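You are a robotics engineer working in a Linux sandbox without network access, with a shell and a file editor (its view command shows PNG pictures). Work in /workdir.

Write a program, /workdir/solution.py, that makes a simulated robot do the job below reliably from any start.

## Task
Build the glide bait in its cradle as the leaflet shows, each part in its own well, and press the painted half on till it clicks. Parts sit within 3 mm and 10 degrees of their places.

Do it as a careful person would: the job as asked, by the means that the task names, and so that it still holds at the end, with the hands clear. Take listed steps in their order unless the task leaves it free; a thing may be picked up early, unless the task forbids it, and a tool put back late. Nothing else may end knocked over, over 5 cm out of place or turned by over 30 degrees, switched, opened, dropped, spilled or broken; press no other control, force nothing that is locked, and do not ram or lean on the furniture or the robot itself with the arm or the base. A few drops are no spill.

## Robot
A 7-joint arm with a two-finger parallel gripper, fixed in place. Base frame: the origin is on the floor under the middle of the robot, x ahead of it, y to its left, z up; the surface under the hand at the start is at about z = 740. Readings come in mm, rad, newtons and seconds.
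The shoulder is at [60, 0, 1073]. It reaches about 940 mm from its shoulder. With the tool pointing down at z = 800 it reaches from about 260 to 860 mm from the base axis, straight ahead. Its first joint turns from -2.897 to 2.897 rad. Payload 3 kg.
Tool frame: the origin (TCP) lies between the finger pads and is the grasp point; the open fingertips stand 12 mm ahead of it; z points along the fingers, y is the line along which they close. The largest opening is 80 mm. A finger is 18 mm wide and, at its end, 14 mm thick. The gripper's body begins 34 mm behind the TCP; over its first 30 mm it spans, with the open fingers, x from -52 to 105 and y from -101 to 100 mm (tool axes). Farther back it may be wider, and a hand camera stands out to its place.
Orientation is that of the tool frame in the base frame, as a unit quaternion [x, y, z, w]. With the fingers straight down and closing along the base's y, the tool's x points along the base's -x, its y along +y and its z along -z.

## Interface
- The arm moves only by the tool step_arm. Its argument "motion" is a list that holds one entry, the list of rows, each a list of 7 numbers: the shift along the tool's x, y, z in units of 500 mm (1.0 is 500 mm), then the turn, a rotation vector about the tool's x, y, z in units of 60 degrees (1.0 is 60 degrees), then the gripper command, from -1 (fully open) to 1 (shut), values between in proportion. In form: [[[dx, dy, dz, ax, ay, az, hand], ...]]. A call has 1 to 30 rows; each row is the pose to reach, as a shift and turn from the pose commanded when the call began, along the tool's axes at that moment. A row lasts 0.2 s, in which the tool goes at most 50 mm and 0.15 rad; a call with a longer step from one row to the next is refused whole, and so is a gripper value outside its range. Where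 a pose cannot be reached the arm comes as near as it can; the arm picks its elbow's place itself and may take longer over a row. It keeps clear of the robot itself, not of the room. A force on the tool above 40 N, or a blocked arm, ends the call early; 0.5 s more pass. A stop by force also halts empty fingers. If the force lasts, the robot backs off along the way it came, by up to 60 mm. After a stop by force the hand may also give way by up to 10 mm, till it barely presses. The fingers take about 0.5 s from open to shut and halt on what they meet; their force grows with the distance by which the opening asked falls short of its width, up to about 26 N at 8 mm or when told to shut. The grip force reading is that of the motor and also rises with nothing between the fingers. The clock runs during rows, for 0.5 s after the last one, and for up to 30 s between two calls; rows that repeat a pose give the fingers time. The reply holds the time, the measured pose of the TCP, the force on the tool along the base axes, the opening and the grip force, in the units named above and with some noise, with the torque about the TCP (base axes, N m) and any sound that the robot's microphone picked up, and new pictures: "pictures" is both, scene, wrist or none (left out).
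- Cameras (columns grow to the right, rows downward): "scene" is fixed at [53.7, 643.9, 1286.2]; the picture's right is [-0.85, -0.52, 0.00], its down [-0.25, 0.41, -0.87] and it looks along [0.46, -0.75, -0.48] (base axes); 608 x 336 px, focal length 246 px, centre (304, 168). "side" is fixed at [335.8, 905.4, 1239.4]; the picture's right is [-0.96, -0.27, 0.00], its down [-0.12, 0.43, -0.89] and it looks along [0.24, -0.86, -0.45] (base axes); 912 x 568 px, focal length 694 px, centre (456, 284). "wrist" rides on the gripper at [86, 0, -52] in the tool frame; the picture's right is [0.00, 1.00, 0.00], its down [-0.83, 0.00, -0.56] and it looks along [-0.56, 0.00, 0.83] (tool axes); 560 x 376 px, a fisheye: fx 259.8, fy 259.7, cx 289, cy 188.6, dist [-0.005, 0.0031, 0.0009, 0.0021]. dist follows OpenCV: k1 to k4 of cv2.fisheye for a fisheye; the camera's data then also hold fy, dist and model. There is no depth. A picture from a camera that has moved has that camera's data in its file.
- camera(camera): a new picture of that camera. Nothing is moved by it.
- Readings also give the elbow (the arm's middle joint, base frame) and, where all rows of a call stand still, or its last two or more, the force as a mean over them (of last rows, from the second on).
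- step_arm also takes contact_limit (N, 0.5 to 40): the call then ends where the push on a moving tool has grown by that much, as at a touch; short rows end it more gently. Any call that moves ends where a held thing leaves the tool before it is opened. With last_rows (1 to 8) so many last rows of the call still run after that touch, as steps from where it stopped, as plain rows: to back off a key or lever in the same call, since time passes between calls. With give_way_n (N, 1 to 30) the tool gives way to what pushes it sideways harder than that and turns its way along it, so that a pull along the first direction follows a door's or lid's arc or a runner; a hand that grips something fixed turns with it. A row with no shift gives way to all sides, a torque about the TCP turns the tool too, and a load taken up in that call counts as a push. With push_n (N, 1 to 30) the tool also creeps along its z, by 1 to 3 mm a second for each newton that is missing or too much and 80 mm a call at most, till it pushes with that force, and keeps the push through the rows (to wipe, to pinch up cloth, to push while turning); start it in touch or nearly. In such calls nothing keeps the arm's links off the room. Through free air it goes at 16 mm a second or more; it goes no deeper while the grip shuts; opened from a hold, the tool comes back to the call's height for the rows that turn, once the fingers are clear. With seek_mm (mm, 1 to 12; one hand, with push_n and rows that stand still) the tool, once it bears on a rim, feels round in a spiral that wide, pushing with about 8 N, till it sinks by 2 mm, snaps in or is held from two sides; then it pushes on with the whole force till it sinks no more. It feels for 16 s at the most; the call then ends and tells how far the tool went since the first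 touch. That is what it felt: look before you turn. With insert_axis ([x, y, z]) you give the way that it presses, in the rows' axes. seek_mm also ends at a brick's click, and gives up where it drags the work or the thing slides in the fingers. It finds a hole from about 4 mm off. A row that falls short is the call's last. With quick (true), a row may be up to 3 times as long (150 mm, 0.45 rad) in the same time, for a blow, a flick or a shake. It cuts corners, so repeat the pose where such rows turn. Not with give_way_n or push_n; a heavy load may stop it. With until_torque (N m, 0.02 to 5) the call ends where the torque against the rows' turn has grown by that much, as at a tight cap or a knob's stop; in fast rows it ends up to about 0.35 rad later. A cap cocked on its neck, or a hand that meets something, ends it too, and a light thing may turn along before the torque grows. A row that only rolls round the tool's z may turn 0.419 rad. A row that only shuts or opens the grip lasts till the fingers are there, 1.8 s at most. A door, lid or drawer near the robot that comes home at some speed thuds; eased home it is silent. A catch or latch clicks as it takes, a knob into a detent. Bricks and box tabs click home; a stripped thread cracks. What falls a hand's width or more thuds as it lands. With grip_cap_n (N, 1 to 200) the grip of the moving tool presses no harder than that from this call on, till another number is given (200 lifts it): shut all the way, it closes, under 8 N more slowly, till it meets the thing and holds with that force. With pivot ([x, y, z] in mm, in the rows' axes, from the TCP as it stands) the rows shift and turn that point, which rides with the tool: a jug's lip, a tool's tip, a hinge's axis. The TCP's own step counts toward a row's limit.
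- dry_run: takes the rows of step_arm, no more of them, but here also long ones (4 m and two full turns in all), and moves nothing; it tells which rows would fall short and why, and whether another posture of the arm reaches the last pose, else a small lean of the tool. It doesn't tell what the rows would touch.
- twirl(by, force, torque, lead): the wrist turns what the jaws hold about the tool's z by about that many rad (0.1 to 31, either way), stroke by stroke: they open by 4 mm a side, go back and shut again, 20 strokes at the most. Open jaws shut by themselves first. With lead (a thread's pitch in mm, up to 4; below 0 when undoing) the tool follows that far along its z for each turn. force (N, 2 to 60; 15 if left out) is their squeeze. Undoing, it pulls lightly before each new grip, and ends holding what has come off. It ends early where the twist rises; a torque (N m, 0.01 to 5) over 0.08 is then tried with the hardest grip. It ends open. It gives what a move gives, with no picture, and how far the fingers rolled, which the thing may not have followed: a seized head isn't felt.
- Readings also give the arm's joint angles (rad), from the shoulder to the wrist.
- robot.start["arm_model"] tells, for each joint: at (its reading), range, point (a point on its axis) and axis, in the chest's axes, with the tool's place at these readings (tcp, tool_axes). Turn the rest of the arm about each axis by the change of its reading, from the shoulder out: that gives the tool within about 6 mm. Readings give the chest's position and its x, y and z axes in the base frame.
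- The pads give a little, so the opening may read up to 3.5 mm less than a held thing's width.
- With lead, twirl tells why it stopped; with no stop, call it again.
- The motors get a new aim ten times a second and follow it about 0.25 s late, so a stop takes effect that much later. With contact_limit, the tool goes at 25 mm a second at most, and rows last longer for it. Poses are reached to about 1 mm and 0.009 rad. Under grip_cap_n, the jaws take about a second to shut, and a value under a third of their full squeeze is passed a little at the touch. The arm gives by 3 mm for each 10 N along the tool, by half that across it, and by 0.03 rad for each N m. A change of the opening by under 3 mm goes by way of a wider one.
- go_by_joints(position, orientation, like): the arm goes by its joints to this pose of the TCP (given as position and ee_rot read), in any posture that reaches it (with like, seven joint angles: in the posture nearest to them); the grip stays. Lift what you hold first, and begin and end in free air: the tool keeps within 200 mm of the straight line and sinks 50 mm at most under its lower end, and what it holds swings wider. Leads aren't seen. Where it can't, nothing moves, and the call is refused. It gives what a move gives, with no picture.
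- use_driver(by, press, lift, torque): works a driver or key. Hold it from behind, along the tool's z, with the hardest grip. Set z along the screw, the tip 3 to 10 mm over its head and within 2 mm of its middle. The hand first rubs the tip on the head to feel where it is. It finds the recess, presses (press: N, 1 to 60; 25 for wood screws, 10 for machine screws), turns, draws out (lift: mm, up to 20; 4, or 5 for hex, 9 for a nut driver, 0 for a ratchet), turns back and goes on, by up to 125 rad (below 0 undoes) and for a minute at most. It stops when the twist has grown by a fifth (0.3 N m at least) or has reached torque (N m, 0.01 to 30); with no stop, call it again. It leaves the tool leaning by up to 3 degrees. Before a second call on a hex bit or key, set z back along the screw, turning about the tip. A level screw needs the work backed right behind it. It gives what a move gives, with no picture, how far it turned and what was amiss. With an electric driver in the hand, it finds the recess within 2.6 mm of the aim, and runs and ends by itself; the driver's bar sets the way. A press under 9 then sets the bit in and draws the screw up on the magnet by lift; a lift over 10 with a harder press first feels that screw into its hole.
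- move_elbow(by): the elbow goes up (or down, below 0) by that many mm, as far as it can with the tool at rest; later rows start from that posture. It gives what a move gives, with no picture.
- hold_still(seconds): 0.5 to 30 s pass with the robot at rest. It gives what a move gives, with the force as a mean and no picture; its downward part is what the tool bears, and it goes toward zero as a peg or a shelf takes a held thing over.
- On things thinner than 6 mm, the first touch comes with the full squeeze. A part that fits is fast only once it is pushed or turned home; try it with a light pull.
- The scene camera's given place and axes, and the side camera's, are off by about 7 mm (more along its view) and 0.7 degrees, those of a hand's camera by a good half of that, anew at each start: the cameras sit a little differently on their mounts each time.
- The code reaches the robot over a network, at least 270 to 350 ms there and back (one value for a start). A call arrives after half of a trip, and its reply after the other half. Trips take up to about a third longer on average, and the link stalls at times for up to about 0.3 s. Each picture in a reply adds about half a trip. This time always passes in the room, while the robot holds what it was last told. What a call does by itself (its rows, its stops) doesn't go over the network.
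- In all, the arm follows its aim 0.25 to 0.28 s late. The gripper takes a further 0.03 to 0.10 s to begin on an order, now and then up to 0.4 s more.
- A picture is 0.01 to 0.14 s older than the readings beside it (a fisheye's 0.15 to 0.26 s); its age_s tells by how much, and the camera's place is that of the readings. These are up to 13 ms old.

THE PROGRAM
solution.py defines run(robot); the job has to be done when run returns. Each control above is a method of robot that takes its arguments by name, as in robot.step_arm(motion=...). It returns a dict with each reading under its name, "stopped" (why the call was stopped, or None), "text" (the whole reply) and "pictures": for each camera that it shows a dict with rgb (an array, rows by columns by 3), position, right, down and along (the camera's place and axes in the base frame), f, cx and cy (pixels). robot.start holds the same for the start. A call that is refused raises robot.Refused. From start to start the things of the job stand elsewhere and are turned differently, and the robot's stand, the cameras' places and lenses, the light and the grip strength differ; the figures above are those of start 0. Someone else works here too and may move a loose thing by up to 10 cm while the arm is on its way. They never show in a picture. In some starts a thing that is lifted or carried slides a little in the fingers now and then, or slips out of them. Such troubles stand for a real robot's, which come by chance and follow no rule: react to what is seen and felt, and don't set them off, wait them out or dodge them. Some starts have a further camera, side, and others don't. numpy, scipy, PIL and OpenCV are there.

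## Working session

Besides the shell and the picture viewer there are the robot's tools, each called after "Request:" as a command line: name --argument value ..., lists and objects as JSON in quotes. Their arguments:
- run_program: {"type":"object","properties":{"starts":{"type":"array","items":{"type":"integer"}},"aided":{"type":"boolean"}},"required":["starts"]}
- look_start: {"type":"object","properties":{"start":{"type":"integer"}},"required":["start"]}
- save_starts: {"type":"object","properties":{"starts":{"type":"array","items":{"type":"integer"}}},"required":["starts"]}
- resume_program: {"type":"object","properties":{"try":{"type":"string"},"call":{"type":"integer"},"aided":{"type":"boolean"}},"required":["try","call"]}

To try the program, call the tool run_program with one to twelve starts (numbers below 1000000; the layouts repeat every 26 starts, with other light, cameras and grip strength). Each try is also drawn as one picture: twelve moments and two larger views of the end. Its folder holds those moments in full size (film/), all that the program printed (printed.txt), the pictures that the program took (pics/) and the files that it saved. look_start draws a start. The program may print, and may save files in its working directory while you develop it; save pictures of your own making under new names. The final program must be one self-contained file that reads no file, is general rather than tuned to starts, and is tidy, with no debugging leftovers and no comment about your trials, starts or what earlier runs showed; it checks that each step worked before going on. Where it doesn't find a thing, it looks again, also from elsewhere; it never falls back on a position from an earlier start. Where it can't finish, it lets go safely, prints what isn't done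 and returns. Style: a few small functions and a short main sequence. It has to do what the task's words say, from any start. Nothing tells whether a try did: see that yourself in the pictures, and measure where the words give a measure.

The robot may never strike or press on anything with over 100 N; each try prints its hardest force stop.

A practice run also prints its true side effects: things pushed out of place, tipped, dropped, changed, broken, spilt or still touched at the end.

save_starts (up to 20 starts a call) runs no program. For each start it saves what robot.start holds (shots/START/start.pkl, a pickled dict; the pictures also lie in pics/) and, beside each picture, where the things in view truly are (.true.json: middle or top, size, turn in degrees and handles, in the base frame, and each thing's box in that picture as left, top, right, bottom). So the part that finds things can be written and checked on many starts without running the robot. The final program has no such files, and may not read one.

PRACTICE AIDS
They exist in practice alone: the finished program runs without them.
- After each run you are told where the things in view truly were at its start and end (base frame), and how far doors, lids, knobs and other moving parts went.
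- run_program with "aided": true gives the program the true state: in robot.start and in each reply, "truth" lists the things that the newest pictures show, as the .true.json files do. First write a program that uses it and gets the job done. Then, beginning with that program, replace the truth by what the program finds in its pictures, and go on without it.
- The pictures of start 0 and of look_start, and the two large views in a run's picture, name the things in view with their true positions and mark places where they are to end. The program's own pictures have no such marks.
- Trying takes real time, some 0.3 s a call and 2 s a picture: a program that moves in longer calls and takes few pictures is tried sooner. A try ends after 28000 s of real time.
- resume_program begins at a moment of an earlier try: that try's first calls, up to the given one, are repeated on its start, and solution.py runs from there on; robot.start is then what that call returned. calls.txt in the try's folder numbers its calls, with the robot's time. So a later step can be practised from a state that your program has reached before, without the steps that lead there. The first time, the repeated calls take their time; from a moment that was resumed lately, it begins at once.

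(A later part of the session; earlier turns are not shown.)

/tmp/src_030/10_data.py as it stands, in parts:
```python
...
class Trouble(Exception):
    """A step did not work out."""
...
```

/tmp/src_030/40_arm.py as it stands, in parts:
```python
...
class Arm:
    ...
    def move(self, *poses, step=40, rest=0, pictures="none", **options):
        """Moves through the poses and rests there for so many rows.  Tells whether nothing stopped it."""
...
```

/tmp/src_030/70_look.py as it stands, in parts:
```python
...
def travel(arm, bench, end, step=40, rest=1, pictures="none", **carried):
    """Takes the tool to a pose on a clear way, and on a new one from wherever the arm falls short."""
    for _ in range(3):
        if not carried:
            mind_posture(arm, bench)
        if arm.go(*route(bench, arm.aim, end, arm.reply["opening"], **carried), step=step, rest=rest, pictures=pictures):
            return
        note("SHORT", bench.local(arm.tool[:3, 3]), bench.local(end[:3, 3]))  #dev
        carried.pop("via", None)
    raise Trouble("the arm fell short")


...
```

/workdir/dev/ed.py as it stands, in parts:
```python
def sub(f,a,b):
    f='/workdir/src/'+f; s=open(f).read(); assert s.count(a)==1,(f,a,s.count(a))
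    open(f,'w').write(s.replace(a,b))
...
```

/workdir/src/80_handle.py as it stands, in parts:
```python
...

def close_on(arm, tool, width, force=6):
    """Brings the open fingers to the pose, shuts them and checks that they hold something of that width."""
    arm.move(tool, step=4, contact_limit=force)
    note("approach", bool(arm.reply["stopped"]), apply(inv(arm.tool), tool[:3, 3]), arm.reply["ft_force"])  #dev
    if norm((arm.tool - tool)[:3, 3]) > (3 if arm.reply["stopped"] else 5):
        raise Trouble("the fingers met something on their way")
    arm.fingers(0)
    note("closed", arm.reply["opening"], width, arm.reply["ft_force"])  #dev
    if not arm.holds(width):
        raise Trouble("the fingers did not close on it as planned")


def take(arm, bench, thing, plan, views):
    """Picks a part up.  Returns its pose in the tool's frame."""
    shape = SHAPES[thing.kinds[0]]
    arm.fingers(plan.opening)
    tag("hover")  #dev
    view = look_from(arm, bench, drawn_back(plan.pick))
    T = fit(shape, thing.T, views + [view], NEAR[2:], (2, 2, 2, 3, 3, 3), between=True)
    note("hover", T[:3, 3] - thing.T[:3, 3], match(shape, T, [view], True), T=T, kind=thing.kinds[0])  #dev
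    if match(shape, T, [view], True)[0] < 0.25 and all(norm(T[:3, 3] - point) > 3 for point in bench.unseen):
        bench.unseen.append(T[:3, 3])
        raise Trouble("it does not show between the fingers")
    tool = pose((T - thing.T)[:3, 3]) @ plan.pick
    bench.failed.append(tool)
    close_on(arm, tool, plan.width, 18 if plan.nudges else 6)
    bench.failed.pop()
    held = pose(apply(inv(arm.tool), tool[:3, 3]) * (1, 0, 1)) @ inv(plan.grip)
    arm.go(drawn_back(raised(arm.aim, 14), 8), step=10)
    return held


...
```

```bash
cd /workdir; cat src/40_arm.py src/50_bench.py; cat dev/rec.py dev/build.sh dev/exp4.py
```

```text
# ------------------------------------------------------------------------------------------------- the arm
def azimuth(p):
    return np.degrees(np.arctan2(p[..., 1] - SHOULDER[1], p[..., 0] - SHOULDER[0]))


def to_turns(T):
    """Tool poses as rows of x, y, z, a lean about x and about y, and a yaw on the side that the wrist allows."""
    axis = np.cross(-UP, T[..., :3, 2])
    lean = unit(axis) * angle(-UP, T[..., :3, 2])[..., None]
    level = Rot.from_rotvec(-lean, degrees=True).as_matrix() @ T[..., :3, :3] @ DOWN
    middle = azimuth(T[..., :3, 3]) + WRIST_MIDDLE
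    yaw = (np.degrees(np.arctan2(level[..., 1, 0], level[..., 0, 0])) - middle + 180) % 360 - 180 + middle
    return np.concatenate([T[..., :3, 3], lean[..., :2], yaw[..., None]], -1)


def from_turns(q):
    lean, yaw = Rot.from_rotvec(q[..., 3:] * (1, 1, 0), degrees=True), Rot.from_rotvec(q[..., 3:] * UP, degrees=True)
    return pose(q[..., :3], (lean * yaw).as_matrix() @ DOWN)


def path(poses, step=40, turn=7.5):
    """The poses in steps from the first of the given ones through the others, with a halt at each."""
    corners, steps = to_turns(np.array(poses)), []
    for a, b in zip(corners[:-1], corners[1:]):
        n = max(norm(b[:3] - a[:3]) / step, norm(b[3:] - a[3:]) / turn)
        steps += list(np.linspace(a, b, int(n) + 2))
    return from_turns(np.array(steps[1:]))


def in_reach(T, spare=0):
    """Which of the tool poses the arm can take."""
    p, along = T[..., :3, 3] - SHOULDER, T[..., :3, 2]
    side = unit(np.cross(UP, p))
    wrist = p - 207 * along - 88 * unit(np.cross(along, side))
    span, out = norm(wrist, axis=-1), np.cross(side, UP)
    forearm = np.arccos(np.clip((392.8 ** 2 + span ** 2 - 326.6 ** 2) / (2 * 392.8 * span), -1, 1))
    lean_out = np.arctan2(np.sum(along * out, -1), -along[..., 2])
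    bend = 77.9 - np.degrees(lean_out + forearm - np.arcsin(wrist[..., 2] / span))
    roll = to_turns(T)[..., 5] - azimuth(T[..., :3, 3]) - WRIST_MIDDLE
    return (span < 712 - spare) & (span > 270) & (bend > spare - 27) & (abs(roll) < 152 - spare)


class Arm:
    """The robot, with the pose last commanded (`aim`), the one last measured (`tool`) and the sounds heard."""

    def __init__(self, robot):
        self.robot, self.reply, self.sounds = robot, robot.start, ""
        self.aim, self.grip = self.tool, self.reply["opening"]
        self.mount = pose(CAMERA_AT @ CAMERA_AXES)

    @property
    def tool(self):
        return pose(self.reply["position"], Rot.from_quat(self.reply["ee_rot"]).as_matrix())

    @property
    def view(self):
        return View(self.reply["pictures"]["wrist"], self.tool, self.reply["opening"], self.mount)

    def send(self, poses, **options):
        """One call of step_arm.  Tells whether it ran to its end."""
        steps = inv(self.aim) @ np.array(poses)
        rows = np.c_[steps[:, :3, 3] / 500, rotvec(steps) / 60, np.full(len(steps), max(1 - self.grip / 40, -1))]
        self.reply = self.robot.step_arm(motion=[rows.tolist()], **options)
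        self.sounds += str(self.reply.get("heard", ""))
        note("HEARD", self.reply["heard"]) if self.reply.get("heard") else 0  #dev
        done = not self.reply["stopped"] and "out of reach" not in self.reply["text"]
        if "on the row's line" in self.reply["text"]:
            line = unit((poses[-1] - self.aim)[:3, 3])
            self.aim = pose(line * (line @ (self.tool - self.aim)[:3, 3])) @ self.aim
        else:
            self.aim = poses[-1] if done else self.tool
        return done

    def move(self, *poses, step=40, rest=0, pictures="none", **options):
        """Moves through the poses and rests there for so many rows.  Tells whether nothing stopped it."""
        steps = path([self.aim, *poses], step)
        steps = [*steps, *[steps[-1]] * rest]
        while len(steps) > 22:
            if not self.send(steps[:20], **options):
                return False
            steps = steps[20:]
        return self.send(steps, pictures=pictures, **options)

    def go(self, *poses, rest=1, **options):
        """Moves through free air and tells whether the arm got there.  It misses one pose much as it does the next,
        so the aim is drawn toward the pose measured at the end."""
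        arrived = self.move(*poses, rest=rest, **options)
        if self.reply["stopped"]:
            raise Trouble(self.reply["stopped"])
        off = inv(self.aim) @ self.tool
        note("off", (self.tool - self.aim)[:3, 3], rotvec(off))  #dev
        self.aim = self.aim @ pose(0.7 * off[:3, 3], rot(*0.7 * rotvec(off)))
        return arrived

    def unwind(self):
        """Takes the plain posture, with the elbow over the arm's plane, for the present pose."""
        plain = [np.radians(azimuth(self.aim[:3, 3])), 0, 0, 2.4, 0, 0.8, 0]
        with suppress(self.robot.Refused):
            self.reply = self.robot.go_by_joints(position=self.aim[:3, 3].tolist(), like=plain,
                                                 orientation=Rot.from_matrix(self.aim[:3, :3]).as_quat().tolist())
        note("UNWOUND", np.array(self.reply["joint angles"]), (self.tool - self.aim)[:3, 3], self.reply["stopped"])  #dev
        self.aim = self.tool

    def fingers(self, opening):
        self.grip = opening
        self.send([self.aim])

    def holds(self, width):
        """Whether the shut fingers hold something of that width, or of any if it is None."""
        return self.reply["opening"] > 1 and (width is None or width - 4.2 < self.reply["opening"] < width + 1.5)

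    def picture(self, *poses, step=40):
        """Moves through the poses, as far as it can, and takes a picture at rest."""
        if not self.go(*poses, step=step, rest=4, pictures="wrist"):
            self.go(self.aim, rest=2, pictures="wrist")
        return self.view


def aimed(target, R, distance, right=0, up=20):
    """The tool pose, turned by R, in whose picture the target shows so many degrees off the middle."""
    ray = unit(np.stack(np.broadcast_arrays(np.tan(np.radians(right)), -np.tan(np.radians(up)), 1), -1))
    local = CAMERA_AT + np.asarray(distance)[..., None] * ray @ CAMERA_AXES.T
    return pose(target - np.einsum("...ij,...j->...i", R, local), R)


# ------------------------------------------------------------------------------------------------- the bench
HAND = np.vstack([box_points(low, high, 14 if high[2] > -100 else 28) for low, high in HAND_BOXES])
HAND = HAND[(HAND[:, 2] > -62) | (abs(HAND[:, 0]) > 53) | (abs(HAND[:, 1]) > 54) | (abs(HAND[:, 0]) == 34)]
FINGER = np.vstack([box_points((-FINGER_HALF, 0, -4), (FINGER_HALF, FINGER_THICK, TIP), 6),
                    box_points((-FINGER_HALF, 2, -30), (FINGER_HALF, 24, -17), 9)])


def finger_points(opening):
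    one = FINGER + (0, opening / 2, 0)
    return np.vstack([one, one * (1, -1, 1)])


def cells(points):
    """The rows and columns of bench points in the maps."""
    return tuple(np.clip(np.round(points[..., k] - axis[0]), 0, len(axis) - 1).astype(int)
                 for k, axis in ((1, MAP_Y), (0, MAP_X)))


def grown(image, by):
    return cv2.dilate(image.astype(np.uint8) if image.dtype == bool else image,
                      cv2.getStructuringElement(cv2.MORPH_ELLIPSE, (2 * by + 1,) * 2))


def stamp(heights, points, top=None):
    """Raises a height map under the convex outline of the points."""
    hull = cv2.convexHull(np.int32(cells(points)[::-1]).T)
    x, y, w, h = cv2.boundingRect(hull)
    mask, box = cv2.fillConvexPoly(np.zeros((h, w), np.uint8), np.int32(hull - (x, y)), 1), heights[y:y + h, x:x + w]
    np.maximum(box, points[:, 2].max() if top is None else top, out=box, where=mask > 0)


def fixtures(sheet=pose((0, SHEET_FOOT, 0))):
    """The height map of what stands on the bench anyway, with the middle of the leaflet's foot at the given pose."""
    heights = np.full((len(MAP_Y), len(MAP_X)), TABLE_Z, np.float32)
    for box in [BOARD, CRADLE, WALL, *BLOCKS]:
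        stamp(heights, rectangle(*box[:4]), box[4])
    for box in BINS:
        stamp(heights, rounded(*box[:4], 20), box[4])
    for post in POSTS:
        stamp(heights, circle(4, 8, post), 0)
    x, y, _ = np.moveaxis(plane_points(inv(sheet), MAP_X, MAP_Y, 0), -1, 0)
    return np.maximum(heights, TABLE_Z + y * SHEET_SLOPE * (abs(x) < SHEET_HALF + 1), dtype=np.float32)


def sheet_pose(brightness):
    """Where the leaflet's foot and its sides part the light paper from the dark table in a map."""
    x, y, turn = grid(np.arange(-24, 25, 2), SHEET_FOOT + np.arange(-10, 24), np.arange(-5, 5.1, 0.5)).T
    poses, rise = pose(np.c_[x, y, 0 * x], rot(z=turn)), 0
    for inward, sign in ((2, 1), (-2, -1)):
        rim = np.vstack([grid(np.arange(-200, 201, 16), [inward]),
                         grid((SHEET_HALF - inward) * np.array([1, -1]), np.arange(3, 12))])
        rise += sign * brightness[cells(apply(poses, at_height(rim, 0)))].sum(1)
    return poses[rise.argmax()] @ pose((0, (BOARD_Z - TABLE_Z) / 2, 0))


class Thing:
    """Something loose.  Till it has been located, only the kinds it may be, its rough outline, how much it stands
    out (weight) and how far off it may lie (doubt) are known."""

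    def __init__(self, kinds, outline, weight=1., doubt=6):
        self.kinds, self.outline, self.weight, self.doubt, self.T = kinds, outline, weight, doubt, None

    @property
    def middle(self):
        return (self.outline.min(0) + self.outline.max(0)) / 2

    def put(self, kind, T):
        self.kinds, self.T, self.outline, self.doubt = [kind], T, apply(T, SHAPES[kind].points), 6
        if kind == "painted half":
            self.outline = apply(T, at_height(OUTLINE, HALF_THICK))
        return self

    def covers(self, point):
        return norm(self.outline[:, :2] - point[:2], axis=1).min() < 9

    def solids(self):
        """Convex pieces that cover it: a part's peg is taller than its wire or plate."""
        if self.T is None or self.kinds[0] in RADII or self.kinds[0] in COLOURS:
            return [self.outline]
        peg = (abs(SHAPES[self.kinds[0]].points[:, :2]) < (6.1, 3.1)).all(1)
        return [self.outline[peg], self.outline[~peg]]


class Bench:
    """What is known of the bench: its frame, the halves, the loose parts and the seated ones by their wells.
    `face` is the bait's frame, which has some play in the cradle; `give` is how far the hand may nudge the leaflet
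    and the bins back; `failed` lists the tool poses at which a grip or a setting-in has not worked, and `unseen` the
    points at which a part did not show before its grip: if it is found there again, it was only hidden."""

    def __init__(self, frame):
        self.frame, self.face, self.ground, self.grey, self.give = frame, frame, fixtures(), None, 0
        self.halves, self.loose, self.seated, self.failed, self.unseen = {}, [], {}, [], []

    def local(self, points):
        return apply(inv(self.frame), points)

    def well(self, well):
        return self.face @ pose((*well[1:], SEAT_Z))

    def put_half(self, name, T):
        self.halves[name] = Thing([], None).put(name, T)

    def follow(self, views, *held):
        """Follows the bait's play in the cradle.  Tells whether the pictures show it there."""
        shape = face_shape([well for well in LEAFLET if well not in self.seated])
        solids = [solid for thing in (*self.seated.values(), *held) for solid in thing.solids()]
        views = [view.past(solids) for view in views]
        for reaches, enough in ((NEAR, 0.8), ((5, *NEAR), 0.9)):
            T = fit(shape, self.face, views, reaches, (1, 1, 0.02, 0.005, 0.005, 0.4))
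            share = match(shape, T, views)[0]
            note("face", (inv(self.frame) @ T)[:3, 3], heading(inv(self.frame) @ T), match(shape, T, views))  #dev
            if share > enough:
                self.face = T
                break
        self.put_half("lower half", self.face)
        for well, thing in self.seated.items():
            thing.put(well[0], self.well(well))
        return share > 0.45

    def possible(self, thing, kind, T):
        """Whether a part could lie at that pose: not inside the ground, the lower half or another part."""
        points, peg = self.local(apply(T, SHAPES[kind].points)), apply(inv(self.face), T[:3, 3])
        sunk = (points[:, 2] < TABLE_Z - 3) | (peg[2] < -1.5) & inside(OUTLINE, peg[None])
        for *box, top in (BOARD, CRADLE):
            sunk |= (points[:, 2] < top - 3) & inside(rectangle(*np.add(box, (5, -5, 5, -5))), points)
        others = [other for other in (*self.loose, *self.seated.values()) if other.T is not None and other is not thing]
        return not sunk.any() and all(norm((T - other.T)[:2, 3]) > 6 for other in others)

    def heights(self, without=None):
        behind = (MAP_Y > BOARD[3] + 1)[:, None]
        heights = np.where(behind, np.minimum(self.ground, np.roll(self.ground, self.give, 0)), self.ground)
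        for thing in [*self.halves.values(), *self.loose, *self.seated.values()]:
            if thing is not without and thing.weight > (0.29 if self.give else 0.2):
                for solid in thing.solids():
                    stamp(heights, self.local(solid))
        return heights

    def grounds(self, thing):
        """The heights of the level grounds near a thing, the wells' floors too, in the base frame."""
        around = at_height(grid(*[np.arange(-thing.doubt - 8, thing.doubt + 9)] * 2), 0)
        near = self.heights(thing)[cells(self.local(thing.middle + around))]
        levels = [z for z in (TABLE_Z, BOARD_Z, CRADLE_Z, 0) if (abs(near - z) < 0.5).sum() > 40]
        return self.frame[2, 3] + np.array(levels + [SEAT_Z - 9] * (0 in levels) or [np.median(near)])

    def promise(self, thing):
        """How well worth a look a loose thing is: less so with each failure at its place."""
        return min(thing.weight, 1) * 0.6 ** sum(norm((T[:3, 3] - thing.middle)[:2]) < 25 for T in self.failed)

    def gaps(self, tools, opening, without=None, load=np.zeros((0, 3)), margin=1):
        """For each tool pose, the least height over what is under them: of the fingers with their load, and of
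        the hand less a margin."""
        tools = (inv(self.frame) @ tools).astype(np.float32)
        for points, heights in ((np.vstack([finger_points(opening), load]), grown(self.heights(without), margin)),
                                (HAND, grown(self.heights(), 7) + 2)):
            moved = (apply(batch, points) for batch in np.array_split(tools, len(tools) // 500 + 1))
            yield np.concatenate([(P[..., 2] - heights[cells(P)]).min(1) for P in moved])

    def room(self, *pose_and_opening, **carried):
        return np.minimum(*self.gaps(*pose_and_opening, **carried))

    def take_stock(self, views):
        """Lists the loose things in the pictures: fins by their colour, the others by standing out."""
        odd, colour, free, self.grey = mosaic(views, self.frame)
        tint = cv2.GaussianBlur(colour[..., ::2] - colour[..., 1:2], (0, 0), 1)
        hue = np.where(free & (norm(tint, axis=2) > 0.6), np.degrees(np.arctan2(tint[..., 1], tint[..., 0])), 180)
        self.ground, self.loose = fixtures(sheet_pose(colour.mean(2))), []
        for cloth in patches(abs(hue + 5) < 20, 2500):
            stamp(self.ground, cloth, CLOTH_TOP)
        taken = self.heights() > CRADLE_Z - 1
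        free &= ~taken
        doubtful = (grown(taken & (MAP_Y < BOARD[3])[:, None], 14) | grown(self.ground > BOARD_Z + 1, 4)) > 0
        for kind, (low, high) in HUES.items():
            found = patches(free & (hue > low) & (hue < high), 200)
            sizes = [np.minimum(norm(tint[cells(p)], axis=1), 2) @ np.where(doubtful[cells(p)], 0.3, 1) for p in found]
            if found and all(well[0] != kind for well in self.seated):
                fin = Thing([kind], self.rough_outline(found[np.argmax(sizes)]))
                self.loose.append(fin)
        free &= self.heights() == self.ground
        doubtful |= (grown(self.heights() > self.ground, 16) > 0) | (MAP_Y > SHEET_FOOT + 35)[:, None]
        odd, tint = cv2.GaussianBlur(odd * free, (0, 0), 4), cv2.GaussianBlur(tint, (0, 0), 1.7)
        for j, i in np.argwhere((odd == grown(odd, 10)) & (odd > 0.14) & free):
            off = {kind: norm(tint[j, i] - TINTS[kind]) for kind in TINTS}
            kinds = [kind for kind in TINTS if off[kind] < min(off.values()) + 0.25]
            outline = self.rough_outline(circle(10, 8, (MAP_X[i], MAP_Y[j])))
            self.loose.append(Thing(kinds, outline, odd[j, i] * (0.25 if doubtful[j, i] else 1)))

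    def mislay(self, thing, point, weight=3):
        """Lists a part as lying loose somewhere round a point."""
        thing.outline = self.rough_outline(circle(20, 8, self.local(point)[:2]))
        thing.T, thing.weight, thing.doubt = None, weight, 24
        self.loose = [other for other in self.loose if other is not thing] + [thing]

    def rough_outline(self, xy):
        ground = min(np.median(self.ground[cells(xy)]), CRADLE_Z)
        return apply(self.frame, np.vstack([at_height(xy, ground), at_height(xy, ground + 19)]))


def patches(mask, least):
    """The bench points of each patch of a map with so many cells at least, the largest first."""
    _, labels, stats, _ = cv2.connectedComponentsWithStats(cv2.morphologyEx(np.uint8(mask), cv2.MORPH_OPEN, np.ones((3, 3))))
    large = [k + 1 for k in np.argsort(-stats[1:, 4]) if stats[k + 1, 4] >= least]
    return [np.argwhere(labels == k)[:, ::-1] + (MAP_X[0], MAP_Y[0]) for k in large]




# ================================================================= development only
import pickle as _pk, traceback as _tb, time as _tm, copy as _cp
np.set_printoptions(suppress=True, linewidth=250, precision=1)
_NOTES, _STATES, _WALL = [], [], 4000
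def _fmt(a):
    if isinstance(a, (float, np.floating)): return '%.2f' % a
    if isinstance(a, (tuple, list)): return '(' + ' '.join(map(_fmt, a)) + ')'
    if isinstance(a, np.ndarray) and a.size == 3 and abs(a).max() <= 1.001: return np.array2string(a, precision=2)
    return str(a)
def note(*a, **kw):
    line = '%d t%.0f ' % (len(_ROBOT.log) - 1, _ROBOT.log[-1][2].get('t', 0)) + ' '.join(map(_fmt, a))
    _NOTES.append((len(_ROBOT.log) - 1, line, a[0], kw))
    open('notes.txt', 'a').write(line + '\n')
def tag(t): _ROBOT.tag = t
def checkpoint(arm, bench):
    f = lambda t: (t.kinds, t.outline, t.weight, t.T)
    _STATES.append(dict(call=len(_ROBOT.log) - 1, mount=arm.mount.copy(), aim=arm.aim, grip=arm.grip, frame=bench.frame, face=bench.face, ground=bench.ground, grey=bench.grey,
                        halves={k: f(t) for k, t in bench.halves.items()}, loose=[f(t) for t in bench.loose], seated={k: f(t) for k, t in bench.seated.items()}))
class _Rec:
    def __init__(s, robot):
        s._r, s.Refused, s.start, s.log, s.tag = robot, robot.Refused, robot.start, [], ''
        s.t0 = _tm.time()
        s._keep('start', {}, robot.start)
    def _keep(s, name, kw, rep):
        r = dict(rep); r['pictures'] = {}
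        for c, p in (rep.get('pictures') or {}).items():
            if c == 'wrist':
                p = dict(p); p['rgb'] = cv2.imencode('.jpg', p['rgb'], [cv2.IMWRITE_JPEG_QUALITY, 96, cv2.IMWRITE_JPEG_SAMPLING_FACTOR, cv2.IMWRITE_JPEG_SAMPLING_FACTOR_444])[1]; r['pictures'][c] = p
        s.log.append((name, kw, r, s.tag))
    def __getattr__(s, name):
        def call(**kw):
            if _tm.time() - s.t0 > _WALL: raise RuntimeError('wall cap')
            rep = getattr(s._r, name)(**kw); s._keep(name, kw, rep); return rep
        return call
_run = run
def run(robot):
    global _ROBOT
    r = _ROBOT = _Rec(robot); t = _tm.process_time(); w = _tm.time()
    try: _run(r)
    except Exception: print(_tb.format_exc()[-1500:])
    _pk.dump(r.log, open('log.pkl', 'wb')); _pk.dump((_NOTES, _STATES), open('notes.pkl', 'wb'))
    print('calls', len(r.log) - 1, 'pictures', sum(1 for l in r.log if l[2]['pictures']), 'cpu %.0f wall %.0f' % (_tm.process_time() - t, _tm.time() - w), 'sim', r.log[-1][2].get('t'))
#!/bin/bash
# build.sh [extra dev files]: concatenates the pieces into solution.py
cd /workdir; cat src/*.py "$@" > solution.py; python3 -m py_compile solution.py && wc -l solution.py


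def run(robot):
    global close_on
    arm = Arm(robot)
    bench = get_bearings(arm)
    seat_lower_half(arm, bench)
    find_things(arm, bench); checkpoint(arm, bench)
    real = close_on
    def slow(arm, tool, width, force=6):
        for back in (20, 16, 12, 8, 4):
            arm.move(drawn_back(tool, back), step=2, rest=3, pictures="wrist")
            F = np.array(arm.reply["ft_force"])
            note("creep", back, apply(inv(arm.tool), tool[:3, 3]), F @ arm.tool[:3, :3], np.array(arm.reply["wrist_torque"]) @ arm.tool[:3, :3] * 1000)
            if norm(F) > 18: break
        real(arm, tool, width, force)
    close_on = slow
    for _ in range(3):
        thing = Thing(["weight"], bench.rough_outline(circle(10, 8, (233, 275)))); bench.loose = [t for t in bench.loose if norm(t.middle - thing.middle) > 15] + [thing]
        views = locate(arm, bench, thing)
        try:
            move_part(arm, bench, thing, views, LEAFLET[0]); break
        except Trouble as t:
            print(t); back_off(arm)
    back_off(arm)
```

```bash
cd /workdir; ls; ls -d tries/* 2>/dev/null | tail -20; python3 dev/brief.py 030_start79 | cut -c1-220 | grep -n -v "^ *$" | sed -n 1,140p
```

```text
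__pycache__
dev
pics
runs
shots
solution.py
src
start0
truthsum.py
truthsum2.py
1:== /workdir/runs/030_start79/notes.txt
3:9 t38 located lower half [-39.9 82.8 -5.7] [0.11 -0.08 -0.26] (0.98 0.21)
4:15 t68 located cradle [14.8 -14.7 -0.8] [-1.4 -0.2 0.1] (0.98 0.56)
5:17 t73 half hover [0.08 0.04 -0.01] -0.06 (0.96 1683.87) w56.50 L1.1
6:28 t102 located lower half [0.31 0.57 0.94] [0.14 0.01 -0.12] (0.99 0.27)
7:34 t130 located painted half [-3.5 194.6 -22.4] [-0. -0. -0.26] (0.75 0.36 0.87 0.55 0.51 0.55 0.63 0.45 0.79 0.53 0.45 0.42)
8:55 stock
9:57 0.66 weight [265.9 7.4 -20.9] u[0. 0. 1.] 0.82 |insert 0.41 12 20 lean 0 0 hov0.91 w10.40 L0.3 S0.8/.71
10:70 0.63 weight [229.6 200.3 -20.3] u[-0. -0. 1.] 0.75 |insert 0.44 12 20 lean 0 0 hov0.89 w10.60 L1.1 S0.9/.75
11:84 0.56 weight [362.7 209.3 -20.5] u[0. -0. 1.] 0.69 |insert 0.70 12 20 lean 0 0 hov0.80 w10.60 L0.6 S0.7/.75
12:98 0.51 dowel [290.7 140.2 -20.5] u[-0. -0. 1.] 0.89
13:100 0.49 hanger [285.2 92.8 -20.7] u[-0.01 0.4 0.92] 0.80
14:102 0.44 weight [232.7 275.1 -29.4] u[-0. 0. 1.] 0.73
15:102 t344 give 8 14.06
16:102 t344 give 16 6.77 |insert 10.77 12 20 lean 35 35 hov0.82 app!-1.,0.2,13.9
17:105 t365 TROUBLE weight the fingers met something on their way [228.7 259.5 -4.9]
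18:109 0.44 weight [232.7 275.1 -29.7] u[0. -0.01 1.] 0.74
19:111 0.34 hanger [430.4 115.1 -29.7] u[0. 0.01 1.] 0.66
20:113 0.44 weight [232.8 275.2 -29.1] u[0. 0. 1.] 0.72
21:113 t395 give 8 16.22
22:113 t395 give 16 7.83 |park 11.83 12 20 lean 40 40 hov0.89 app!-1.2,0.4,7.6
23:116 t416 TROUBLE weight the fingers met something on their way [230.8 261.2 -13.6]
24:120 0.44 weight [232.7 275.1 -29.2] u[-0.01 -0.01 1.] 0.68
25:122 0.23 tie [384.6 -57.9 -29.6] u[-0.02 0.01 1.] 0.79
26:125 0.22 weight [-205.5 273.2 -31.6] u[0.79 0.07 0.61] 0.41
27:126 0.22 weight [-220.8 278. -34.5] u[0.69 0.72 -0.06] 0.47
28:127 0.22 weight [-222.3 286.9 -31.4] u[0.7 -0.71 -0.05] 0.39
29:148 stock
30:150 0.51 dowel [290.6 140.5 -20.6] u[-0.01 -0. 1.] 0.89
31:152 0.46 hanger [285.4 93. -20.6] u[-0.01 0.4 0.92] 0.71
32:154 0.34 hanger [430.2 115.4 -29.9] u[-0.02 -0.01 1.] 0.72
33:156 0.24 tie [384.5 -57.5 -29.9] u[-0.02 0.01 1.] 0.80
34:159 0.53 weight [232.5 275. -29.9] u[0. 0.01 1.] 0.74
35:159 t636 give 8 12.01 |park 14.01 12 20 lean 35 35 hov0.78 app!-1.2,0.2,10.2
36:162 t655 TROUBLE weight the fingers met something on their way [227.2 260.2 -12.3]
37:166 0.53 weight [232.8 274.9 -29.4] u[-0.02 0.01 1.] 0.78
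38:186 stock
39:188 0.52 dowel [290.7 140.4 -20.7] u[-0. -0. 1.] 0.90
40:190 0.46 hanger [285.3 92.9 -20.4] u[-0. 0.39 0.92] 0.73
41:192 0.30 hanger [431.8 37.7 -29.9] u[-0.01 0.39 0.92] 0.76
42:194 0.22 tie [384.7 -57.5 -29.8] u[-0.01 0. 1.] 0.77
43:197 0.14 tie [-460. 173.3 -33.4] u[0.13 0.98 0.18] 0.45
44:199 0.55 weight [232.7 275.1 -29.5] u[-0. -0. 1.] 0.76
45:199 t787 give 8 17.07 |park 19.07 12 20 lean 45 45 hov0.90 app!-1.6,-0.3,3.
46:202 t806 TROUBLE weight the fingers met something on their way [230.8 264.8 -16.9]
47:206 0.55 weight [232.6 275.1 -29.4] u[0. 0.01 1.] 0.74
48:226 stock
49:228 0.52 dowel [290.9 140.4 -20.6] u[-0. -0.01 1.] 0.86
50:230 0.45 hanger [285.2 93. -20.8] u[0. 0.4 0.92] 0.76
51:232 0.29 hanger [431.9 37.7 -30.1] u[0.01 0.39 0.92] 0.77
52:234 0.24 tie [384.7 -57.6 -30.] u[-0.01 0. 1.] 0.75
53:236 0.15 weight [574.4 108.1 -34.3] u[0.99 0.05 -0.11] 0.24
54:239 0.15 tie [-463.5 175.1 -33.7] u[0.06 0.85 -0.52] 0.48
55:243 0.09 tie [476.2 138.1 -29.2] u[0.05 -0.18 0.98] 0.31
56:247 0.09 weight [-223.6 168.2 -25.7] u[1. 0.02 -0.04] 0.41
57:249 0.08 tie [-301.5 172.2 -20.9] u[0.08 0.09 0.99] 0.36
58:251 0.08 weight [248.7 63.1 -25.3] u[1. 0.04 -0.06] 0.41
59:272 stock
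60:274 0.52 dowel [290.8 140.5 -20.9] u[-0.01 -0.01 1.] 0.88
61:276 0.48 hanger [285.4 93.2 -20.8] u[-0. 0.4 0.92] 0.73
62:278 0.40 hanger [431.9 37.6 -29.6] u[0.01 0.4 0.92] 0.77
63:280 0.24 tie [384.6 -57.5 -30.1] u[-0.01 0.01 1.] 0.76
64:282 0.21 hanger [370.6 228.6 -32.8] u[1. 0.03 -0.02] 0.41
65:283 0.21 tie [369.3 224.8 -25.2] u[0.25 0.94 0.22] 0.50
66:284 0.21 tie [369.1 224.9 -25.9] u[0.27 0.95 0.14] 0.46
67:286 0.15 hanger [-232.7 277.2 -33.5] u[0.92 0.15 0.36] 0.33
68:288 0.14 weight [-447.3 156.2 -30.8] u[1. -0.01 0.09] 0.26
69:291 0.10 dowel [474.9 138.9 -27.9] u[0.23 0.02 0.97] 0.37
70:293 0.09 tie [493.8 130.5 -32.8] u[-0.04 0.14 0.99] 0.31
71:297 0.09 dowel [492.1 206.7 -36.5] u[1. 0.01 0.09] 0.29
72:301 0.09 weight [-310.1 171.2 -23.] u[0.9 -0.05 -0.44] 0.34
73:303 0.08 tie [-223.5 169.4 -22.9] u[0.03 0.19 0.98] 0.44
74:305 0.08 weight [278. 28.1 -26.1] u[1. 0.08 -0.02] 0.45
75:307 0.08 weight [248.8 52.7 -25.8] u[1. -0. -0.03] 0.38
76:309 0.07 weight [200.8 52.6 -26.1] u[1. 0.06 0.06] 0.33
77:311 0.07 weight [-135.9 -34.1 -10.4] u[1. -0.02 -0.] 0.48
78:313 0.07 weight [-133.3 -1.1 0.6] u[0.99 0.03 -0.14] 0.35
79:315 0.07 weight [-79.8 -14.4 1.7] u[-0.07 -0.12 0.99] 0.80
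80:316 0.07 weight [-80.4 -14. 1.6] u[-0.08 -0. 1.] 0.76
81:317 0.07 weight [-80.7 -13.7 1.5] u[-0.02 -0.01 1.] 0.78
82:319 0.07 weight [-80.2 -13.4 1.3] u[0.04 -0.11 0.99] 0.75
83:320 0.07 weight [-80.2 -13.4 1.5] u[-0.03 -0.09 1.] 0.79
84:321 0.07 weight [-80.8 -13.7 1.4] u[-0. 0.03 1.] 0.74
85:323 0.07 weight [-21.1 -16.7 2.2] u[-0.14 -0.01 0.99] 0.65
86:324 0.07 weight [-21.3 -15.5 1.3] u[0. 0.01 1.] 0.69
87:325 0.07 weight [-21.6 -15.2 1.4] u[0.05 -0.06 1.] 0.70
88:327 0.07 weight [-24. -15.4 4.1] u[1. 0.03 0.03] 0.55
89:328 0.07 weight [-21.1 -15.5 1.4] u[0.01 0.01 1.] 0.66
90:329 0.07 weight [-40.5 22.4 0.2] u[0.98 -0.02 0.22] 0.40
91:331 0.07 weight [22.2 -18.1 0.1] u[-0.07 0.27 0.96] 0.41
92:333 0.07 weight [-1.9 4. -7.8] u[-0.07 0.14 0.99] 0.58
93:334 0.07 weight [20.2 18.9 -1.] u[0.98 0.02 -0.19] 0.38
94:336 0.07 weight [48.3 -35.1 -2.1] u[0.97 -0. -0.25] 0.49
95:338 0.07 weight [86.7 19.4 -1.6] u[0.97 0.01 0.25] 0.51
96:339 0.07 weight [86.9 19.5 -1.7] u[0.61 -0.74 -0.28] 0.41
97:341 0.07 weight [128.8 -26.6 -1.7] u[0.99 0.03 0.13] 0.47
98:343 0.07 weight [95.4 17.9 -2.8] u[0.98 -0.1 0.17] 0.39
99:345 0.07 hanger [-291.9 102.8 -21.1] u[-0.13 0.14 0.98] 0.56
100:346 0.07 hanger [-291.1 101.8 -20.6] u[0.01 0. 1.] 0.63
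101:347 0.07 hanger [-291.1 101.8 -20.5] u[-0. 0. 1.] 0.65
102:349 0.50 weight [232.7 275. -29.7] u[0.01 0. 1.] 0.64
103:349 t1722 give 8 16.87 |park 18.87 12 20 lean 50 50 hov0.87 app!0.,-0.4,3.6
104:352 t1738 TROUBLE weight the fingers met something on their way [228.6 266. -13.6]
105:356 0.50 weight [232.6 275.2 -29.9] u[-0.01 -0. 1.] 0.73
106:377 stock
107:379 0.52 dowel [290.6 140.5 -20.7] u[-0. -0.01 1.] 0.91
108:381 0.45 hanger [285.3 93.2 -20.8] u[-0.01 0.39 0.92] 0.73
109:383 0.31 hanger [431.9 38.1 -29.9] u[-0. 0.42 0.91] 0.76
110:385 0.22 tie [384.7 -57.4 -29.9] u[-0. 0.01 1.] 0.76
111:388 0.13 tie [-461. 173.8 -35.] u[0.1 0.94 0.32] 0.44
112:391 0.10 weight [506.1 135.9 -32.] u[0.93 0.03 0.36] 0.35
113:394 0.09 hanger [-311.6 169. -22.6] u[0.99 0.02 -0.12] 0.38
114:396 0.08 hanger [-222.3 169. -24.8] u[0.98 -0.17 -0.09] 0.44
115:398 0.08 hanger [-183.3 157. -20.5] u[0. -0.01 1.] 0.59
116:399 0.08 hanger [-183.3 156.9 -20.7] u[-0. -0. 1.] 0.60
117:400 0.08 hanger [-183.4 156.9 -20.7] u[-0. -0.01 1.] 0.61
118:402 0.08 weight [245.2 59.6 -24.9] u[0.98 -0.01 -0.2] 0.38
119:422 stock
120:424 0.50 dowel [290.7 140.3 -20.6] u[-0. -0.01 1.] 0.91
121:426 0.43 hanger [285.2 93. -21.] u[0.01 0.41 0.91] 0.69
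122:428 0.39 hanger [431.9 37.9 -29.5] u[0. 0.4 0.92] 0.76
123:430 0.25 tie [361.6 232.7 -31.2] u[0.06 0.02 1.] 0.39
124:431 0.25 tie [323.9 228.5 -30.4] u[0.06 -0.08 1.] 0.42
125:432 0.25 tie [325.2 228.5 -29.1] u[0.22 -0.09 0.97] 0.40
126:434 0.24 tie [384.8 -57.8 -29.8] u[-0.01 0.01 1.] 0.68
127:436 0.20 tie [563.5 188.8 -30.7] u[-0.01 0.01 1.] 0.43
128:437 0.20 tie [562.5 191.4 -31.8] u[-0.13 0.03 0.99] 0.42
129:438 0.20 tie [562.4 191.2 -31.7] u[-0.1 0.01 0.99] 0.46
130:441 0.20 weight [-218.9 277.7 -21.4] u[0.99 -0. 0.15] 0.45
131:444 0.14 hanger [-466.8 144. -33.] u[0.89 0.11 -0.43] 0.45
132:448 0.13 weight [493.4 135.7 -31.7] u[0.96 0.02 -0.28] 0.40
133:450 0.09 weight [280.8 31. -25.2] u[0.99 -0.02 -0.17] 0.38
134:453 0.08 weight [-223.1 167. -25.4] u[0.97 -0.02 0.22] 0.41
135:455 0.08 tie [-300.3 172.6 -19.] u[0.11 0.1 0.99] 0.38
136:457 0.08 weight [247.8 63.5 -24.] u[1. 0. -0.01] 0.39
137:459 0.07 weight [201.3 51.9 -25.7] u[0.99 -0.06 0.11] 0.32
138:462 0.07 hanger [-291.2 101.8 -20.9] u[0.01 0.01 1.] 0.65
139:463 0.07 hanger [-291. 101.8 -20.7] u[0. -0. 1.] 0.66
140:465 0.07 hanger [-291. 101.8 -20.6] u[0.01 -0.01 1.] 0.64
141:467 0.07 weight [-136.2 -36.7 -10.7] u[0.99 -0.03 -0.11] 0.42
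```

```bash
cd /workdir; tail -2 runs/030_start79/notes.txt | cut -c1-150; cat src/10_data.py | cut -c1-200
```

```text
520 t2844 off [ 0.27  0.33 -0.33] [0.07 0.09 0.08]
520 t2844 see (weight hanger tie rattle) 0.05 tie [ 53.4  76.7 -23.8] up [-0.15  0.94 -0.29] 0.48 [ 0.2 -0.3]
"""Builds the glide bait in its cradle.

The hand camera is calibrated on the wells of the lower half.  Every part is then found in a survey, located by
fitting its edges in several close pictures, stood up first if it lies, checked in the fingers, set into its well
and checked again.  Lengths are in mm, angles in degrees; a pose is a 4 x 4 matrix.
"""
from contextlib import suppress
from copy import copy
from functools import cache, cached_property
from itertools import product
from typing import NamedTuple

import cv2
import numpy as np
from numpy.linalg import inv, norm
from scipy.ndimage import median_filter
from scipy.spatial.transform import Rotation as Rot

# ------------------------------------------------------------------------------------------------- the kit
# Bait frame: on the lower half's flat face, x to the tail, y to the back.  A part's frame lies in its peg's middle.
LEAFLET = [("weight", -80, -13), ("weight", -40, -15), ("weight", -20, -15), ("weight", 20, -14),
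           ("rattle", -60, 5), ("rattle", 0, 5), ("rattle", 40, -2), ("dowel", -98, -1), ("dowel", 80, -4),
           ("hanger", -60, -20), ("hanger", 0, -20), ("tie", -118, -4),
           ("green fin", -40, 17), ("yellow fin", 20, 14), ("red fin", 60, -14), ("tail fin", 108.4, -5)]
OUTLINE = np.array([
    (-144.8, -4), (-143.8, -6.2), (-141, -8.7), (-132, -13.5), (-115, -20.8), (-96, -26.6), (-87, -28.2),
    (-56, -29.8), (-29, -30.1), (-2, -29.5), (25, -28.2), (39, -26.5), (72, -21.6), (100, -18.4), (130, -14),
    (140.5, -11.2), (144.2, -8.3), (145.5, -4.4), (144.2, -0.7), (139.4, 2.1), (127, 4.2), (105, 6.9), (73, 11.9),
    (61, 14.4), (33, 21.2), (16, 24.1), (0, 26), (-19, 27.6), (-34, 28.1), (-49, 27.2), (-70, 23.8), (-93, 19.6),
    (-112, 15.4), (-123, 12.5), (-130, 9.8), (-137, 5.5), (-141, 2), (-144.2, -1.8)])
RADII = {"weight": 6, "rattle": 6, "dowel": 4}
WIRES = {"hanger": ((0, -3), (0, -17.6)), "tie": ((-6, 0), (-33.4, 0))}      # the wire's root, the eye's middle
PLATES = {
    "green fin": [(5, 3), (5, 12.2), (29.7, 12), (26, 20.5), (8.2, 32.4), (-7, 34), (-15.6, 13), (-5, 12.5), (-5, 3)],
    "yellow fin": [(5, 3), (5, 10.5), (31.6, 6.4), (35.1, 14.1), (13.2, 27), (-2.2, 28.9), (-9.7, 12.7), (-5, 12),
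                   (-5, 3)],
    "red fin": [(-5, -3), (-5, -12.6), (-8.6, -13.4), (0.3, -29.3), (13.9, -26.4), (23.4, -15.1), (19.5, -9.5),
                (5, -11.3), (5, -3)],
    "tail fin": [(6, -3), (40, -3), (40, -5), (70, -23.7), (76.5, -21.3), (76.5, 21.3), (70, 23.7), (40, 5), (40, 3),
                 (6, 3)]}
PLATE_Z, WIRE_Z, WIRE_R, EYE_R, CHAMFER, SEAT_Z, HALF_THICK = (0.2, 1.8), 0.3, 0.75, 3.7, 1.1, 0.6, 16
SEATED = 2.6      # how high a peg may be seen to stand in its well
HALF_GRIP = (-15, -1.2)      # where a half is widest, near its centre of mass
FISH_EYE, FISH_EYE_TILT, FISH_EYE_RINGS = (-119.85, 2.43, 14.65), (-8, -11), [(3, 2.5), (5.3, 4.4)]      # as painted
PRESS_POINTS, LID_Z = [(-15, -1), (-85, -3), (60, -4)], 0.6      # on the painted half's flat top; its height when home
COLOURS = {"cradle": (105, 105, 105), "lower half": (185, 165, 125), "painted half": (165, 120, 15)}
# A tint is the logarithm of red and of blue over green, with the table as grey; a hue is its direction.
TINTS = {"weight": (0.05, -0.1), "hanger": (0.1, -0.17), "tie": (0.1, -0.17), "dowel": (-0.15, 0.25),
         "rattle": (0.35, -0.95)}
HUES = {"red fin": (-32, 10), "tail fin": (-65, -32), "yellow fin": (-93, -65), "green fin": (-150, -93)}
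# The directions in a part that point up when it rests on level ground, if it does not stand upright.
RESTS = {"weight": [(1, 0, 0)], "rattle": [(1, 0, 0)], "dowel": [(1, 0, 0)],
         "hanger": [(0, 0.39, 0.92), (1, 0, 0), (0, -1, 0)], "tie": [(0.26, 0, 0.97), (0, 1, 0)],
         "green fin": [(-0.03, -0.28, 0.96), (0, -0.22, -0.98)], "yellow fin": [(-0.1, -0.3, 0.95), (0, -0.25, -0.97)],
         "red fin": [(-0.15, 0.29, 0.94), (-0.12, 0.23, -0.96)], "tail fin": [(-0.13, 0, 0.99)]}

# Bench frame: the bait frame of a lower half that sits in the cradle.  Boxes are (x0, x1, y0, y1, top).
TABLE_Z, BOARD_Z, RAIL_Z, CRADLE_Z = -39.4, -30.4, -22.4, -16
LID_LEVELS = [(RAIL_Z, 0.15), (LID_Z, 0.15), (TABLE_Z, 0.05), (BOARD_Z, 0.05), (9 + SEAT_Z, 0.1)]      # and their credit
BOARD, CRADLE = (-368, 368, -47, 229, BOARD_Z), (-160, 160, -43.5, 36.5, CRADLE_Z)
BLOCKS = [(-328, -294, 166, 174, -21), (-232, -204, 166, 174, -21), (-321, -286, 68, 84, -21),
          (-225, -210, 63, 72, -21), (196, 206, 55, 63, -21), (244, 254, 55, 63, -21), (277, 287, 23, 34, -21),
          (46, 55, 73, 130, -22.4), (-74, -65, 73, 130, -22.4), (46, 55, 163, 222, -22.4), (-74, -65, 163, 222, -22.4)]
BINS, WALL = [(-620, -238, 247, 460, 14), (261, 590, 248, 460, 32)], (590, 620, -300, 460, 900)
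POSTS = [(-148.6, -3.7), (-89, 24), (-88.5, -32.5), (89.5, 13.5), (90, -24), (149.3, -3.7)]
FRONT_RAILS = (0, 103, RAIL_Z)      # where a half rests on the rails behind the cradle
SHEET_HALF, SHEET_FOOT, SHEET_SLOPE, CLOTH_TOP = 210, 250, 2.2, -8      # the leaflet leans back; cloths lie about
MAP_X, MAP_Y = np.arange(-600., 620), np.arange(-300., 460)

# Tool frame.
TIP, FINGER_HALF, FINGER_THICK = 12.4, 9, 14
HAND_BOXES = [((-24, -101, -62), (24, 101, -34)), ((-34, -103, -104), (34, 103, -62)),
              ((-52, -40, -104), (-24, 40, -45)), ((50, -24, -100), (95, 24, -48)), ((95, -24, -100), (110, 24, -63)),
              ((-55, -55, -290), (55, 55, -104))]
CAMERA_AT, CAMERA_AXES = np.array([86.5, 0, -52.8]), np.array([(0, 1, 0), (-0.83, 0, -0.558), (-0.558, 0, 0.83)]).T
DOWN = np.diag([-1., 1., -1.])

# Base frame.
SHOULDER, TABLE_TOP, WRIST_MIDDLE = np.array([60., 0., 1073.]), 740, 45
UP = np.array([0., 0., 1.])

# For fitting: how far edges are sought, round by round (pixels), and the spread of a thing that stays level.
FAR, NEAR, LEVEL = (14, 10, 7, 5, 3, 2, 1.4, 1, 1), (3, 2, 1.4, 1), (30, 30, 0.02, 0.005, 0.005, 10)


class Trouble(Exception):
    """A step did not work out."""


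# ------------------------------------------------------------------------------------------------- geometry
def pose(p=(0, 0, 0), R=np.eye(3)):
    T = np.zeros(np.broadcast_shapes(np.shape(p)[:-1], np.shape(R)[:-2]) + (4, 4))
    T[..., :3, :3], T[..., :3, 3], T[..., 3, 3] = R, p, 1
    return T


def rot(x=0., y=0., z=0.):
    return Rot.from_rotvec(np.stack(np.broadcast_arrays(x, y, z), -1), degrees=True).as_matrix()


def rotvec(R):
    return Rot.from_matrix(R[..., :3, :3]).as_rotvec(degrees=True)


def apply(T, points):
    shift = T[:3, 3] if T.ndim == 2 else T[:, None, :3, 3]
    return np.asarray(points, float) @ T[..., :3, :3].swapaxes(-1, -2) + shift


def unit(v):
    return v / (norm(v, axis=-1, keepdims=True) + 1e-12)


def angle(a, b):
    return np.degrees(np.arccos(np.clip(np.sum(unit(a) * unit(b), -1), -1, 1)))


def swing(a, b):
    """The shortest turn that takes direction a to direction b."""
    axis = np.cross(a, b)
    return rot(*(unit(axis if norm(axis) > 1e-9 else np.cross(a, [0.6, 0.8, 0])) * angle(a, b)))


def heading(T):
    return np.degrees(np.arctan2(T[1, 0], T[0, 0]))


def raised(T, by):
    return pose(by * UP) @ T


def levelled(T):
    return pose(T[:3, 3], rot(z=heading(T)))


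def at_height(xy, z):
    xy = np.asarray(xy, float)
    return np.concatenate([xy, np.full(xy.shape[:-1] + (1,), float(z))], -1)


def circle(radius, n, middle=(0, 0)):
    a = (np.arange(n) + 0.5) * 2 * np.pi / n
    return radius * np.c_[np.cos(a), np.sin(a)] + middle


def rectangle(x0, x1, y0, y1):
    return np.array([(x0, y0), (x1, y0), (x1, y1), (x0, y1)], float)


def rounded(x0, x1, y0, y1, radius):
    return np.vstack([circle(radius, 16, xy) for xy in rectangle(x0 + radius, x1 - radius, y0 + radius, y1 - radius)])


def grid(*ranges):
    return np.stack(np.meshgrid(*ranges, indexing="ij"), -1).reshape(-1, len(ranges))


def box_points(low, high, step):
    """Points on the surface of a box."""
    points = grid(*[np.linspace(a, b, int(np.ceil((b - a) / step)) + 1) for a, b in zip(low, high)])
    return points[(np.isclose(points, low) | np.isclose(points, high)).any(1)]


def behind_box(points, eye, low, high):
    """Which points the box hides from the eye."""
    way = eye - points + 1e-9
    t0, t1 = (np.asarray(low) - points) / way, (np.asarray(high) - points) / way
    return np.maximum(np.minimum(t0, t1).max(1), 0) < np.minimum(np.maximum(t0, t1).min(1), 1)


def inside(polygon, xy):
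    a, b = polygon[:, None], np.roll(polygon, -1, 0)[:, None]
    spans = (a[..., 1] > xy[:, 1]) != (b[..., 1] > xy[:, 1])
    cross = a[..., 0] + (xy[:, 1] - a[..., 1]) * (b[..., 0] - a[..., 0]) / (b[..., 1] - a[..., 1] + 1e-12)
    return (spans & (xy[:, 0] < cross)).sum(0) % 2 == 1


SPHERE = Rot.create_group("I").apply(unit(np.array([0.1, 0.37, 1])))      # sixty directions all round
```

```bash
cd /workdir; python3 - <<'E'
exec(open('/workdir/dev/ed.py').read())
sub('80_handle.py','''def close_on(arm, tool, width, force=6):
    """Brings the open fingers to the pose, shuts them and checks that they hold something of that width."""
    arm.move(tool, step=4, contact_limit=force)''','''def close_on(arm, tool, width, nudging=False):
    """Brings the open fingers to the pose, shuts them and checks that they hold something of that width."""
    arm.move(tool, step=4, contact_limit=18 if nudging else 6)''')
sub('80_handle.py','''> (3 if arm.reply["stopped"] else 5):''','''> (6.5 if nudging else 3 if arm.reply["stopped"] else 5):''')
sub('80_handle.py','''plan.width, 18 if plan.nudges else 6)''','''plan.width, plan.nudges)''')
sub('70_look.py','''falls short."""
    for _ in range(3):''','''falls short."""
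    if arm.reply["t"] > TIME_LIMIT:
        raise Trouble("the job has taken too long")
    for _ in range(3):''')
sub('10_data.py','''0.005, 0.005, 10)

''','''0.005, 0.005, 10)
TIME_LIMIT = 4000      # seconds, after which the job is given up

''')
E
grep -n "TIME_LIMIT" src/*; rm -rf /tmp/src_032; cp -r src /tmp/src_032; dev/build.sh dev/rec.py
```

```text
src/10_data.py:84:TIME_LIMIT = 4000      # seconds, after which the job is given up
src/70_look.py:12:    if arm.reply["t"] > TIME_LIMIT:
1828 solution.py
```

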